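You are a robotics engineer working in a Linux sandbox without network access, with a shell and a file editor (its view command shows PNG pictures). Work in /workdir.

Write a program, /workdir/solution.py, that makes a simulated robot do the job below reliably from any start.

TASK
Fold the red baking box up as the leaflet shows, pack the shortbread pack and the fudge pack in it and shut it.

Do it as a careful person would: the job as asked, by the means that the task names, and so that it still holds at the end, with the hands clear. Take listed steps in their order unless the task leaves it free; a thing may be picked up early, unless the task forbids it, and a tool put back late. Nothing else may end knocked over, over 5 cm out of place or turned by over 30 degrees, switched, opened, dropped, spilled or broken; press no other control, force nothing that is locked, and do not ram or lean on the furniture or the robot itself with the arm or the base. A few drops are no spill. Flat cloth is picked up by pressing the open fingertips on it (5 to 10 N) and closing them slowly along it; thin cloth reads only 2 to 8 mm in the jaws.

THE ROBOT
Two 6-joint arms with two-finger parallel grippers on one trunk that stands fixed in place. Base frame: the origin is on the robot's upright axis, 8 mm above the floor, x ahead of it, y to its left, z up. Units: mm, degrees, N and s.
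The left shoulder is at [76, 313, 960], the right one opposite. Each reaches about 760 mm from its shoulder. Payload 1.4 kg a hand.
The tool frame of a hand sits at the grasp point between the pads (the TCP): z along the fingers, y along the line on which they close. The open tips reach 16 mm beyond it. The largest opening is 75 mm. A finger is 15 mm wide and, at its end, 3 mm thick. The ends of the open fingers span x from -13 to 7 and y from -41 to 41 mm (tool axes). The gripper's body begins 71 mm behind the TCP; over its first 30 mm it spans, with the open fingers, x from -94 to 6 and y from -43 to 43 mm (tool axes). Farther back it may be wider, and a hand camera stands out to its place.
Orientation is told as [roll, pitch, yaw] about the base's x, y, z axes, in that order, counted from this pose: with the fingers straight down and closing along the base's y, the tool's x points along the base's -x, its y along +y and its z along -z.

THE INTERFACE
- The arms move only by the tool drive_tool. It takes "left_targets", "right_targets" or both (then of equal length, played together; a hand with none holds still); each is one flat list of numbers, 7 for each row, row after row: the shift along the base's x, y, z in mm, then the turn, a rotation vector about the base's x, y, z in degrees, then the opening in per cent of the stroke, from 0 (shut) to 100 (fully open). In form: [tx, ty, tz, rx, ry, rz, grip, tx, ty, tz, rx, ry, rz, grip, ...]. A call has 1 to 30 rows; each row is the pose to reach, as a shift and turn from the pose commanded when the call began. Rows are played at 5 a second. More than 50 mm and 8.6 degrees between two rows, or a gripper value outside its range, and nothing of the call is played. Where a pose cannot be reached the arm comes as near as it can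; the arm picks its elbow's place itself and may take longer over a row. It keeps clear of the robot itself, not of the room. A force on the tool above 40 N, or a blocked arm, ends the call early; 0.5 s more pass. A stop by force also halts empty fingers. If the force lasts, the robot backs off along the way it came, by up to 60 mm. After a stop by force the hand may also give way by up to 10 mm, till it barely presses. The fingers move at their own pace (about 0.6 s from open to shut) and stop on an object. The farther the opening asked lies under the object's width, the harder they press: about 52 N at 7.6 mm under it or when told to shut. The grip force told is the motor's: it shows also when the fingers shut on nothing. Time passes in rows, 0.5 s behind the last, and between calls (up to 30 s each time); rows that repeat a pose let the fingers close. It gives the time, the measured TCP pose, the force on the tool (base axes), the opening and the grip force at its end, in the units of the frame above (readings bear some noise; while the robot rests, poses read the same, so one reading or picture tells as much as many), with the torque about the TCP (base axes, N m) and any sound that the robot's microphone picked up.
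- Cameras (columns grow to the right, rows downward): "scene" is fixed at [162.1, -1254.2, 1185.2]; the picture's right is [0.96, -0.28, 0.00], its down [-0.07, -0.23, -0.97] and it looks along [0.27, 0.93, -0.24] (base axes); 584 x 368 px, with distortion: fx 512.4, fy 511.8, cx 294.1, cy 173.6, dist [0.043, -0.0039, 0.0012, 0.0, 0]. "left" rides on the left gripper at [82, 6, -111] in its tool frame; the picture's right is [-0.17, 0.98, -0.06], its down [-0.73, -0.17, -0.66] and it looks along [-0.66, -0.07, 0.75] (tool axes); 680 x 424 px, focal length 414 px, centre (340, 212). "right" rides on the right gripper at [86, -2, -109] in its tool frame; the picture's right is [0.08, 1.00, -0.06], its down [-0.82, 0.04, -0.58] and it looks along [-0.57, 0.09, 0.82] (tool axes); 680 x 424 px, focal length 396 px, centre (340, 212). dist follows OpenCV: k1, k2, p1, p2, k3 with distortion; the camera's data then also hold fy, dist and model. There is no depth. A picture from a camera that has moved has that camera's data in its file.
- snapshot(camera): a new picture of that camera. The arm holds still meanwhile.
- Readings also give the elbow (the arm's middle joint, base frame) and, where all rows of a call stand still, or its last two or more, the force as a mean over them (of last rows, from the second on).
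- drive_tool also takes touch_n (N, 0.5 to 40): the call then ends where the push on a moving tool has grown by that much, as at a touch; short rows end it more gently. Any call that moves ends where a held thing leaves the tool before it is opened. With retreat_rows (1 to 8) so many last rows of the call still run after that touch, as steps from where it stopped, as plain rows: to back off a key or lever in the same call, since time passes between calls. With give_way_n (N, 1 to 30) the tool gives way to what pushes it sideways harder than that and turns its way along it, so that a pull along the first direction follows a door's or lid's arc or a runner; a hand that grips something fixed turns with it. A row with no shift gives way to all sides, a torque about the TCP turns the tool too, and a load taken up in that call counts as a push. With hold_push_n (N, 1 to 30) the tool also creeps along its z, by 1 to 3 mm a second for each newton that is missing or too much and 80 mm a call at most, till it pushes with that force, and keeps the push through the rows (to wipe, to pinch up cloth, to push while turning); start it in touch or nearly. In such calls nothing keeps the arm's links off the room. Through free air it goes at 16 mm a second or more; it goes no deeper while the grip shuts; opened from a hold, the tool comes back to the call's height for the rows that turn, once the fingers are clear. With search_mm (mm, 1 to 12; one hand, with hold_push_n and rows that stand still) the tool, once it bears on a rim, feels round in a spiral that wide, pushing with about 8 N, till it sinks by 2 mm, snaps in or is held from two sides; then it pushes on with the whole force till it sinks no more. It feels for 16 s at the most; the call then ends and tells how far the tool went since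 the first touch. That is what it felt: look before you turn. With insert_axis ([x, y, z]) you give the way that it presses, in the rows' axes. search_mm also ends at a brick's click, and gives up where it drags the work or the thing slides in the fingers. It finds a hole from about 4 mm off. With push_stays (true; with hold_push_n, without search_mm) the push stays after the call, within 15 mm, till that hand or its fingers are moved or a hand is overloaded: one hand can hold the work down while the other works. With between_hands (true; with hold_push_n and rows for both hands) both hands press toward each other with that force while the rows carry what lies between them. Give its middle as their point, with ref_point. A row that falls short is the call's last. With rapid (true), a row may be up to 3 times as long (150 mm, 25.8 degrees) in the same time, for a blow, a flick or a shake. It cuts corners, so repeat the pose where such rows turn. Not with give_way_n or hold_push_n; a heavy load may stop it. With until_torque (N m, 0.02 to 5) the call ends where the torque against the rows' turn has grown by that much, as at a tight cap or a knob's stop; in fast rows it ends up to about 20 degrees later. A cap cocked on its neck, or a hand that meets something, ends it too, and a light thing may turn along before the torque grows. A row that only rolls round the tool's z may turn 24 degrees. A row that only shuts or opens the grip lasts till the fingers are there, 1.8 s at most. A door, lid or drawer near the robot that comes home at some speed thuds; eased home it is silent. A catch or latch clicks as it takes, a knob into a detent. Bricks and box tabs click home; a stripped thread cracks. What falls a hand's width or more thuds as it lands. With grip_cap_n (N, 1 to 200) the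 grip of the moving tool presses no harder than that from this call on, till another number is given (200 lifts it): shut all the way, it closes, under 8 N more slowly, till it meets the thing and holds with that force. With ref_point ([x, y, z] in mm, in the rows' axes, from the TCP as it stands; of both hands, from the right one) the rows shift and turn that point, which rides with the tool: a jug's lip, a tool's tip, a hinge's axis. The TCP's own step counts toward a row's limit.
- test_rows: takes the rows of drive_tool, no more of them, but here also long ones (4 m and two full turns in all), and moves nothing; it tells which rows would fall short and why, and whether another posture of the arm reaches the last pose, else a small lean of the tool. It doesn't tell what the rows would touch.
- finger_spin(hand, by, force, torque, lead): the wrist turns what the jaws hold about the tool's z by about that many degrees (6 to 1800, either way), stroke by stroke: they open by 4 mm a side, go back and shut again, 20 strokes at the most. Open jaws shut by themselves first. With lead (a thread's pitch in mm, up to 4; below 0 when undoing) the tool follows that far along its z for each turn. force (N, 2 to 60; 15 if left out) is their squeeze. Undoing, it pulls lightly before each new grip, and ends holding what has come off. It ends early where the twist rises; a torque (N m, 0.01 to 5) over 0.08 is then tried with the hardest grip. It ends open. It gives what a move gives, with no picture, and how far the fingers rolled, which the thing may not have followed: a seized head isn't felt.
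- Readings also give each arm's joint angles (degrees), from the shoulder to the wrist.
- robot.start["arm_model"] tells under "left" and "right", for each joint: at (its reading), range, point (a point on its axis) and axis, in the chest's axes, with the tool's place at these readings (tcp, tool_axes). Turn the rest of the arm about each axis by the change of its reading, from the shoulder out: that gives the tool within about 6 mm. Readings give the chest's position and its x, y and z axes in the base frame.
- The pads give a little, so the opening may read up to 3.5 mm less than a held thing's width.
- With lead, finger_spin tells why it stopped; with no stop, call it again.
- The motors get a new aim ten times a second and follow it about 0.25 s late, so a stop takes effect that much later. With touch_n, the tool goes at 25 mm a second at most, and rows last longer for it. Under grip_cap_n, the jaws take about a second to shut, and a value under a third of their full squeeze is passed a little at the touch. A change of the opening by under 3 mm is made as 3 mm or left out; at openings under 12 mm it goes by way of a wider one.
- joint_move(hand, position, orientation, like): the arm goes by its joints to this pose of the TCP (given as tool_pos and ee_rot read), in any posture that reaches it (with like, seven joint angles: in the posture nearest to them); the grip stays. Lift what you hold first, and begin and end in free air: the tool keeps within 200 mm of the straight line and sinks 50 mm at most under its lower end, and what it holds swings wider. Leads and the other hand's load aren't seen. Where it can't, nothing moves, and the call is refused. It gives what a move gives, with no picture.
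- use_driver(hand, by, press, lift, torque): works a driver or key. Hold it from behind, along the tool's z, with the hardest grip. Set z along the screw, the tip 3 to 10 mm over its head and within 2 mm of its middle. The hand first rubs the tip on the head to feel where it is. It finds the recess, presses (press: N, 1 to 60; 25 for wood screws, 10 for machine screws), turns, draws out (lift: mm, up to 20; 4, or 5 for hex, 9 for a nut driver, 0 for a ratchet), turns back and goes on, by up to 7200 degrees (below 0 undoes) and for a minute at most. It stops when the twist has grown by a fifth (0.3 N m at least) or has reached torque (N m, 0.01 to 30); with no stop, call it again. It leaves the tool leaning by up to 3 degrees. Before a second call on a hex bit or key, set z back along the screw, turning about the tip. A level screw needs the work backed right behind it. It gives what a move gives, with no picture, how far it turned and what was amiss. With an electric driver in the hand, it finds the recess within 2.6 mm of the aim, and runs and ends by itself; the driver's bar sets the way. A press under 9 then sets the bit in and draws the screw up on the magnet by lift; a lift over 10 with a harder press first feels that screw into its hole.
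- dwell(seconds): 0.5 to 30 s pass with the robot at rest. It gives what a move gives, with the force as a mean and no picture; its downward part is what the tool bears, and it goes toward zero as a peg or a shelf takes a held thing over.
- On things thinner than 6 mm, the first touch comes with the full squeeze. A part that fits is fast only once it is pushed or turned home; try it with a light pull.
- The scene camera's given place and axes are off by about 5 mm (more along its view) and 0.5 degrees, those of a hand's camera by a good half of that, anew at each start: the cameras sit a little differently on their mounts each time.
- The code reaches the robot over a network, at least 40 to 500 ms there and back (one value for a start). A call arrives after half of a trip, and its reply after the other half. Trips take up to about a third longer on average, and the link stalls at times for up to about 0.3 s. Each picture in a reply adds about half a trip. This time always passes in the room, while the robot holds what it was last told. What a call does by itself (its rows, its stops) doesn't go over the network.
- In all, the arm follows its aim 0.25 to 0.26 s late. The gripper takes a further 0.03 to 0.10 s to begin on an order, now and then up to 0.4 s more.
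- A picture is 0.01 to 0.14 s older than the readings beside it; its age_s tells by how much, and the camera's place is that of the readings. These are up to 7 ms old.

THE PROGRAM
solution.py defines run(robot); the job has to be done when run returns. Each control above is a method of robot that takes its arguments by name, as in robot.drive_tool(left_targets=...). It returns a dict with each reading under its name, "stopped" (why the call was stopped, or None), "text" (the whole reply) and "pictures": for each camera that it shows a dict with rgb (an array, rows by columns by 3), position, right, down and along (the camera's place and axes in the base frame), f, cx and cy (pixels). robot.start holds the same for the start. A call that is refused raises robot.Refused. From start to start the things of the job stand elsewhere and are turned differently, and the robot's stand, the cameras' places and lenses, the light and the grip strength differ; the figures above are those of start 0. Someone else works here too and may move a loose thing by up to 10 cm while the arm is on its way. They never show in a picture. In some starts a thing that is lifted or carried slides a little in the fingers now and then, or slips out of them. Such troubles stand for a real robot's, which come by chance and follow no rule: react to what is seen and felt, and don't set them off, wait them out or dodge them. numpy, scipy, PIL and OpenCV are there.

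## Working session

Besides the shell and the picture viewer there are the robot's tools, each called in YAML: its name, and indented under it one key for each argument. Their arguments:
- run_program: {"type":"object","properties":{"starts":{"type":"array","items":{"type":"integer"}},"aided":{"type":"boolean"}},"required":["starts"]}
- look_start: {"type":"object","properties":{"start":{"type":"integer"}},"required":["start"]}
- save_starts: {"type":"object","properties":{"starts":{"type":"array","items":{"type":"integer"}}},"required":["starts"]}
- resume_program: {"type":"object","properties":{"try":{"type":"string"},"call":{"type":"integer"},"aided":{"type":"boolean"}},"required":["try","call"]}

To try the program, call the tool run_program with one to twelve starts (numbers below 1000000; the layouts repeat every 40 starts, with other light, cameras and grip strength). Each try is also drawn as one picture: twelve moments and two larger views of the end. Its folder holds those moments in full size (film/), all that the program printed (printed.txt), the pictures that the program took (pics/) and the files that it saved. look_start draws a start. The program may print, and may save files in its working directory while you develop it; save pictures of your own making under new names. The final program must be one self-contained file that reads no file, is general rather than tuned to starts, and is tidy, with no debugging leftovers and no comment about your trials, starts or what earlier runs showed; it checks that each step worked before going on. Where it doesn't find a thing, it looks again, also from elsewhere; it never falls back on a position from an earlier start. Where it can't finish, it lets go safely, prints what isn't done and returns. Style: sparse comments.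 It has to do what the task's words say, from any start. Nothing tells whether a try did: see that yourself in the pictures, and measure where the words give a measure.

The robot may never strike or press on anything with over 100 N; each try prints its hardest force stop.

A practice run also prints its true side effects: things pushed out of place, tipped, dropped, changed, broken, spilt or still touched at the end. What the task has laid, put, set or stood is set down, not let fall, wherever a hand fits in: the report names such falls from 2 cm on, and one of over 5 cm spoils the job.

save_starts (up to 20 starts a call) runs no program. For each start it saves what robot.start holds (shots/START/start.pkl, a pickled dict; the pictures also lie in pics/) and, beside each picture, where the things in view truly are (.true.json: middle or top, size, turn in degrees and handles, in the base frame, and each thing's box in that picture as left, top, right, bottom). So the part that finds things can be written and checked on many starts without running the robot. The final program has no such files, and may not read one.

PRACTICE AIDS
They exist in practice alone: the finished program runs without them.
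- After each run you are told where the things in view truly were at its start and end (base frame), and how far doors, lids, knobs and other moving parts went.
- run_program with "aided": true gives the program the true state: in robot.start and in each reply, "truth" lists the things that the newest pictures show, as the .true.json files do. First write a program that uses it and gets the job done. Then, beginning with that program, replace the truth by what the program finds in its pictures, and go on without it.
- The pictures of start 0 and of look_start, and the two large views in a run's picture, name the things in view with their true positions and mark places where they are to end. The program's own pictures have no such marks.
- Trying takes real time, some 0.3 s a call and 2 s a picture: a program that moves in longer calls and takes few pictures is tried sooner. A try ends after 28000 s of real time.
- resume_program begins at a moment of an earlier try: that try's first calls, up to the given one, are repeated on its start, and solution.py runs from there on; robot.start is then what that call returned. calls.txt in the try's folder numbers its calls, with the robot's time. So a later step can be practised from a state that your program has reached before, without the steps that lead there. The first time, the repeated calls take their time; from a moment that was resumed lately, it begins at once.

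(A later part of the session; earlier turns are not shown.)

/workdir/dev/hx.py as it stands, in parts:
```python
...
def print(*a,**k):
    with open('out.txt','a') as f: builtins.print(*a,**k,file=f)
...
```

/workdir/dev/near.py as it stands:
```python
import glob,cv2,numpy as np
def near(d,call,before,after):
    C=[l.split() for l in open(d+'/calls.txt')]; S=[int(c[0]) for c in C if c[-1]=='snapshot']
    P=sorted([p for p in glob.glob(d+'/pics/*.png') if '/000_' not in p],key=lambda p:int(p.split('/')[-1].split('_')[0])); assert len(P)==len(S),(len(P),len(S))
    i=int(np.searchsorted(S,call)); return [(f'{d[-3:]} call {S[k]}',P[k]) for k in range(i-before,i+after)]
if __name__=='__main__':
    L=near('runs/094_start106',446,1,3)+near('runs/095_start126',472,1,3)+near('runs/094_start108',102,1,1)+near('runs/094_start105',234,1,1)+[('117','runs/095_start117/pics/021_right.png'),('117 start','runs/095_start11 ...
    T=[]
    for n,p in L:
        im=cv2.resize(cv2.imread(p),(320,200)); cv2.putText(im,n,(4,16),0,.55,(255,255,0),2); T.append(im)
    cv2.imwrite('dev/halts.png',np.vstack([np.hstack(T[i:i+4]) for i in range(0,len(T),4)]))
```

View /workdir/dev/halts_157.png

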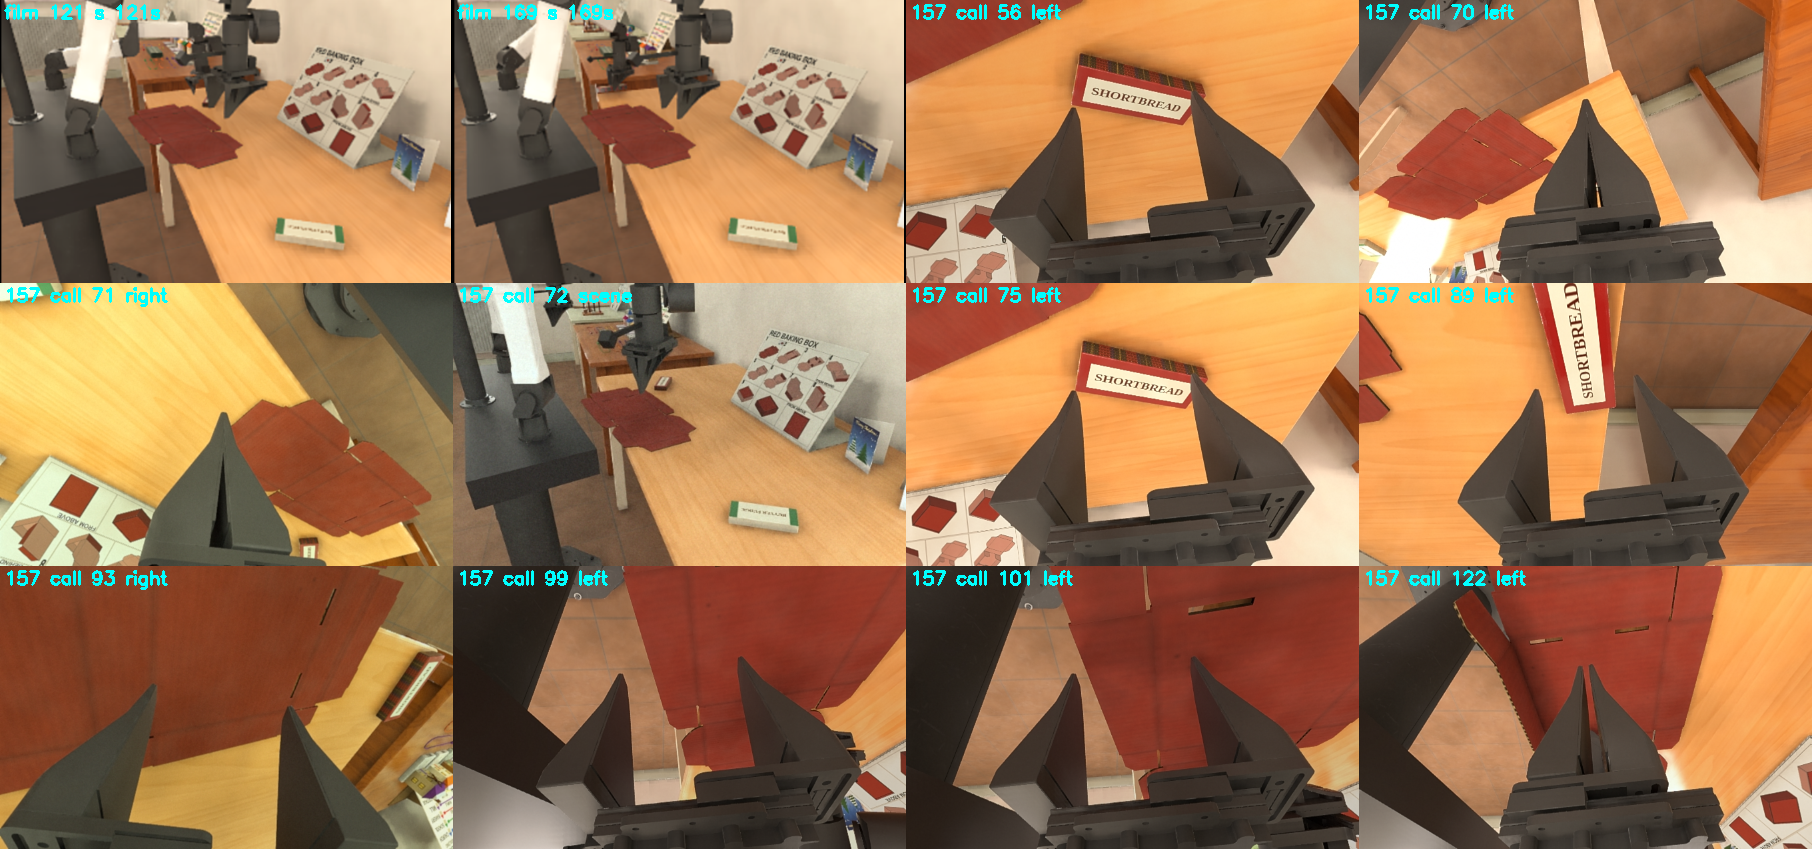

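```bash
cd /workdir && sed -n 911,957p solution.py; python3 - <<'E'
import sys; sys.path.insert(0,'dev')
from near import near
import cv2, numpy as np
L=near('runs/098_start157',89,0,2)+near('runs/097_start117',67,0,2)
T=[]
for n,p in L:
    print(n,p)
    im=cv2.resize(cv2.imread(p),(850,530)); cv2.putText(im,n+' '+p.split('_')[-1][:-4],(4,18),0,.6,(255,255,0),2); T.append(im)
cv2.imwrite('dev/park_157.png',np.vstack([np.hstack(T[i:i+2]) for i in range(0,len(T),2)]))
E
```

```text
class Table:
    """The table's near edge, and how much each of some views looks like its bare top."""

    def __init__(self, tracker, views):
        self.level, self.looks = tracker.box.origin[2] - HALF_CARD, []
        unused = [view for view in views if not self.take_in(tracker, view, level_grid([460, 0, self.level], (100, 420), 8))]
        self.crossing, self.yaw = self.find_edge()
        self.origin, self.R = np.array([self.crossing, 0, self.level]), spin(2, self.yaw)
        for view in unused:
            self.take_in(tracker, view, self.origin + level_grid(90 * X, (72, 420), 8) @ self.R.T)

    def take_in(self, tracker, view, patch):
        """Adds a view, if it shows enough of this patch of the top to tell the table's colour."""
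        cam = tracker.camera(view)[0]
        colour = np.dstack([view.tone / .07, (view.light[..., 1] - view.light[..., 2]) / .1, view.light[..., 1] / .25])
        wood, shown = cam.top_view(colour, patch)
        shown &= cam.top_view(view.card, patch)[0] < 0
        if shown.sum() > 100:
            self.looks.append((view, cam, colour, 1 / (1 + ((colour - np.median(wood[shown], 0)) ** 2).sum(2) / 3)))
        return shown.sum() > 100

    def find_edge(self):
        """Where the edge crosses y = 0, and its yaw."""
        crossings, yaws, along = np.meshgrid(np.arange(130., 380, 2), np.arange(-18., 18.1, .75), np.arange(-480., 481, 20), indexing='ij')
        points = np.stack([crossings - along * sin(yaws), along * cos(yaws), 0 * along + self.level], -1).reshape(-1, along.shape[2], 3)
        score = 0
        for view, cam, colour, like in self.looks:
            near = X * np.maximum(cam.depth(points)[..., None] / cam.focal[0] * 2, 4)
            (inner, shown), (outer, _) = (cam.top_view(colour, points + s * near) for s in (1, -1))
            inside, outside = (np.mean([cam.top_view(like, points + s * (near + d * X))[0] for d in (0, 15, 40)], 0) for s in (1, -1))
            shown &= cam.sees(points - near - 40 * X) & (cam.top_view(view.card, points - near)[0] <= 0)
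            for height in (845, 920):
                shown &= (points + (cam.eye - points) * (height - self.level) / (cam.eye[2] - self.level))[..., 0] > 158
            score += (shown * np.tanh(np.linalg.norm(inner - outer, axis=2) / 1.5) * (inside - outside)).sum(1)
        return crossings[..., 0].flat[np.argmax(score)], yaws[..., 0].flat[np.argmax(score)]

    def place(self, points):
        """How far behind the edge, and how far along it."""
        return ((points - self.origin) @ self.R)[..., :2]

    def looks_bare(self, points):
        seen = [cam.top_view(like, points[None] * [1, 1, 0] + self.level * Z) for _, cam, _, like in self.looks]
        return np.mean(np.max([like * shown for like, shown in seen], 0) > .5) > .8


# ---------------------------------------------------------------- moving and looking about the box

157 call 89 runs/098_start157/pics/110_left.png
157 call 93 runs/098_start157/pics/115_right.png
117 call 67 runs/097_start117/pics/084_left.png
117 call 71 runs/097_start117/pics/089_right.png
```

View /workdir/dev/park_157.png

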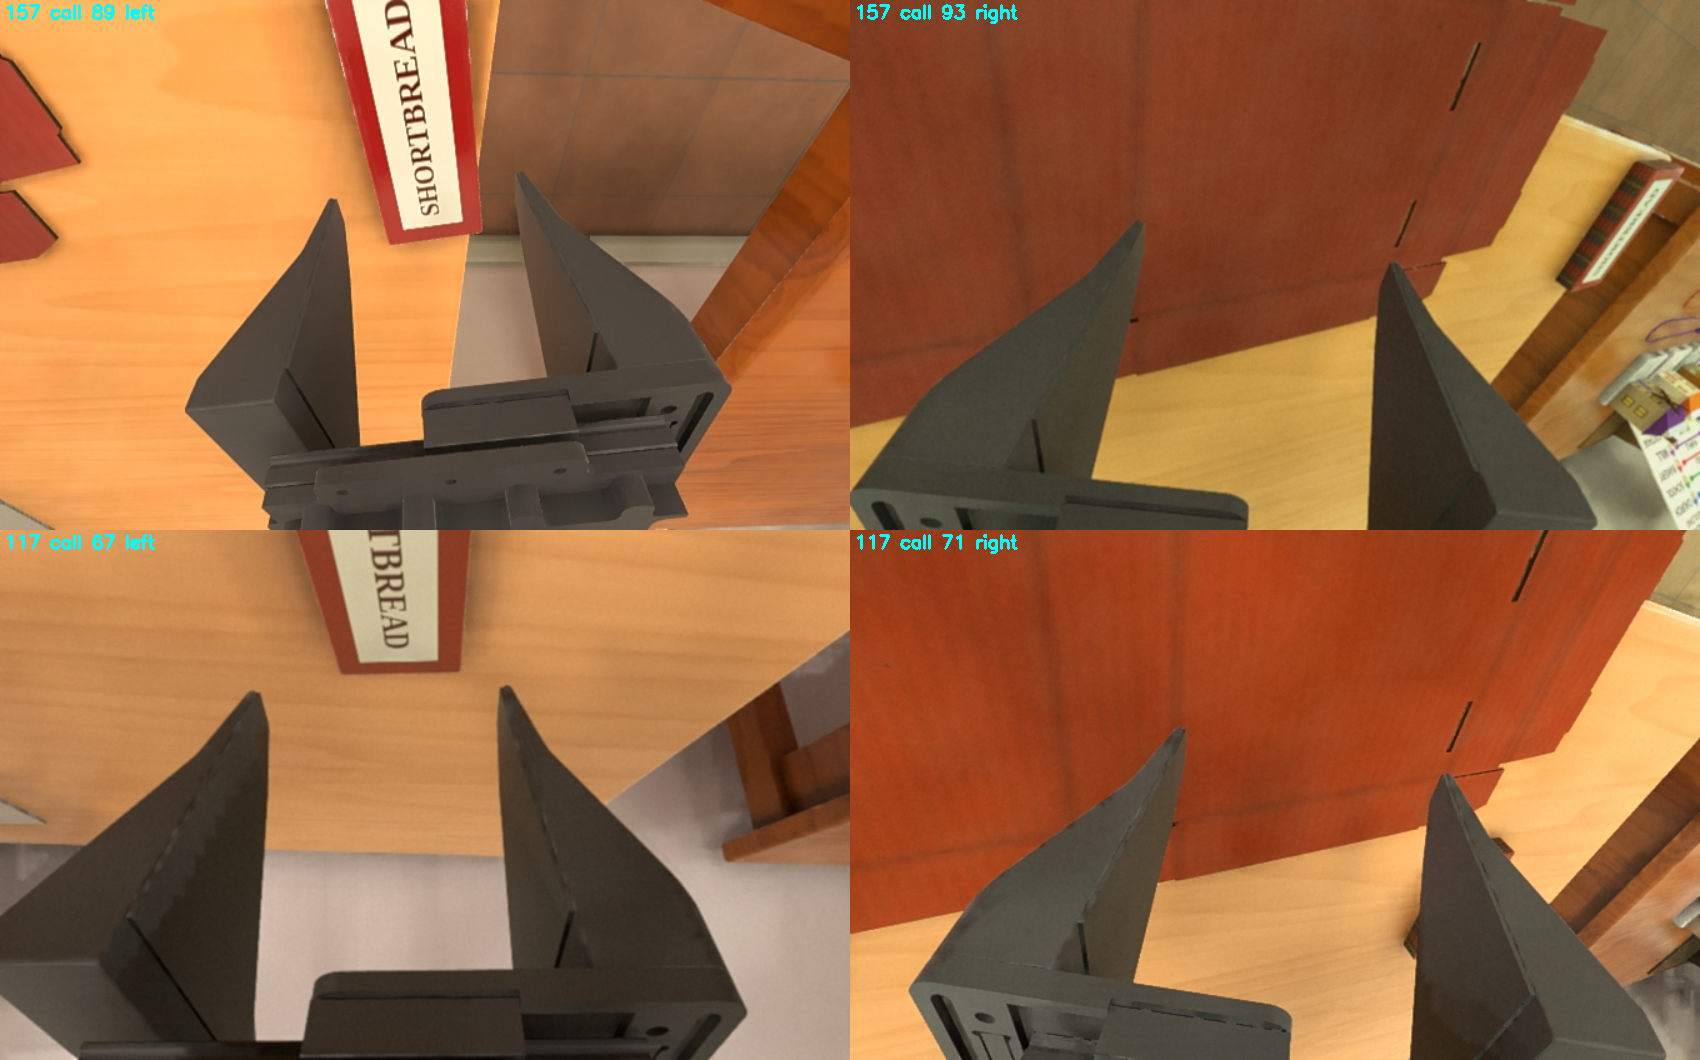

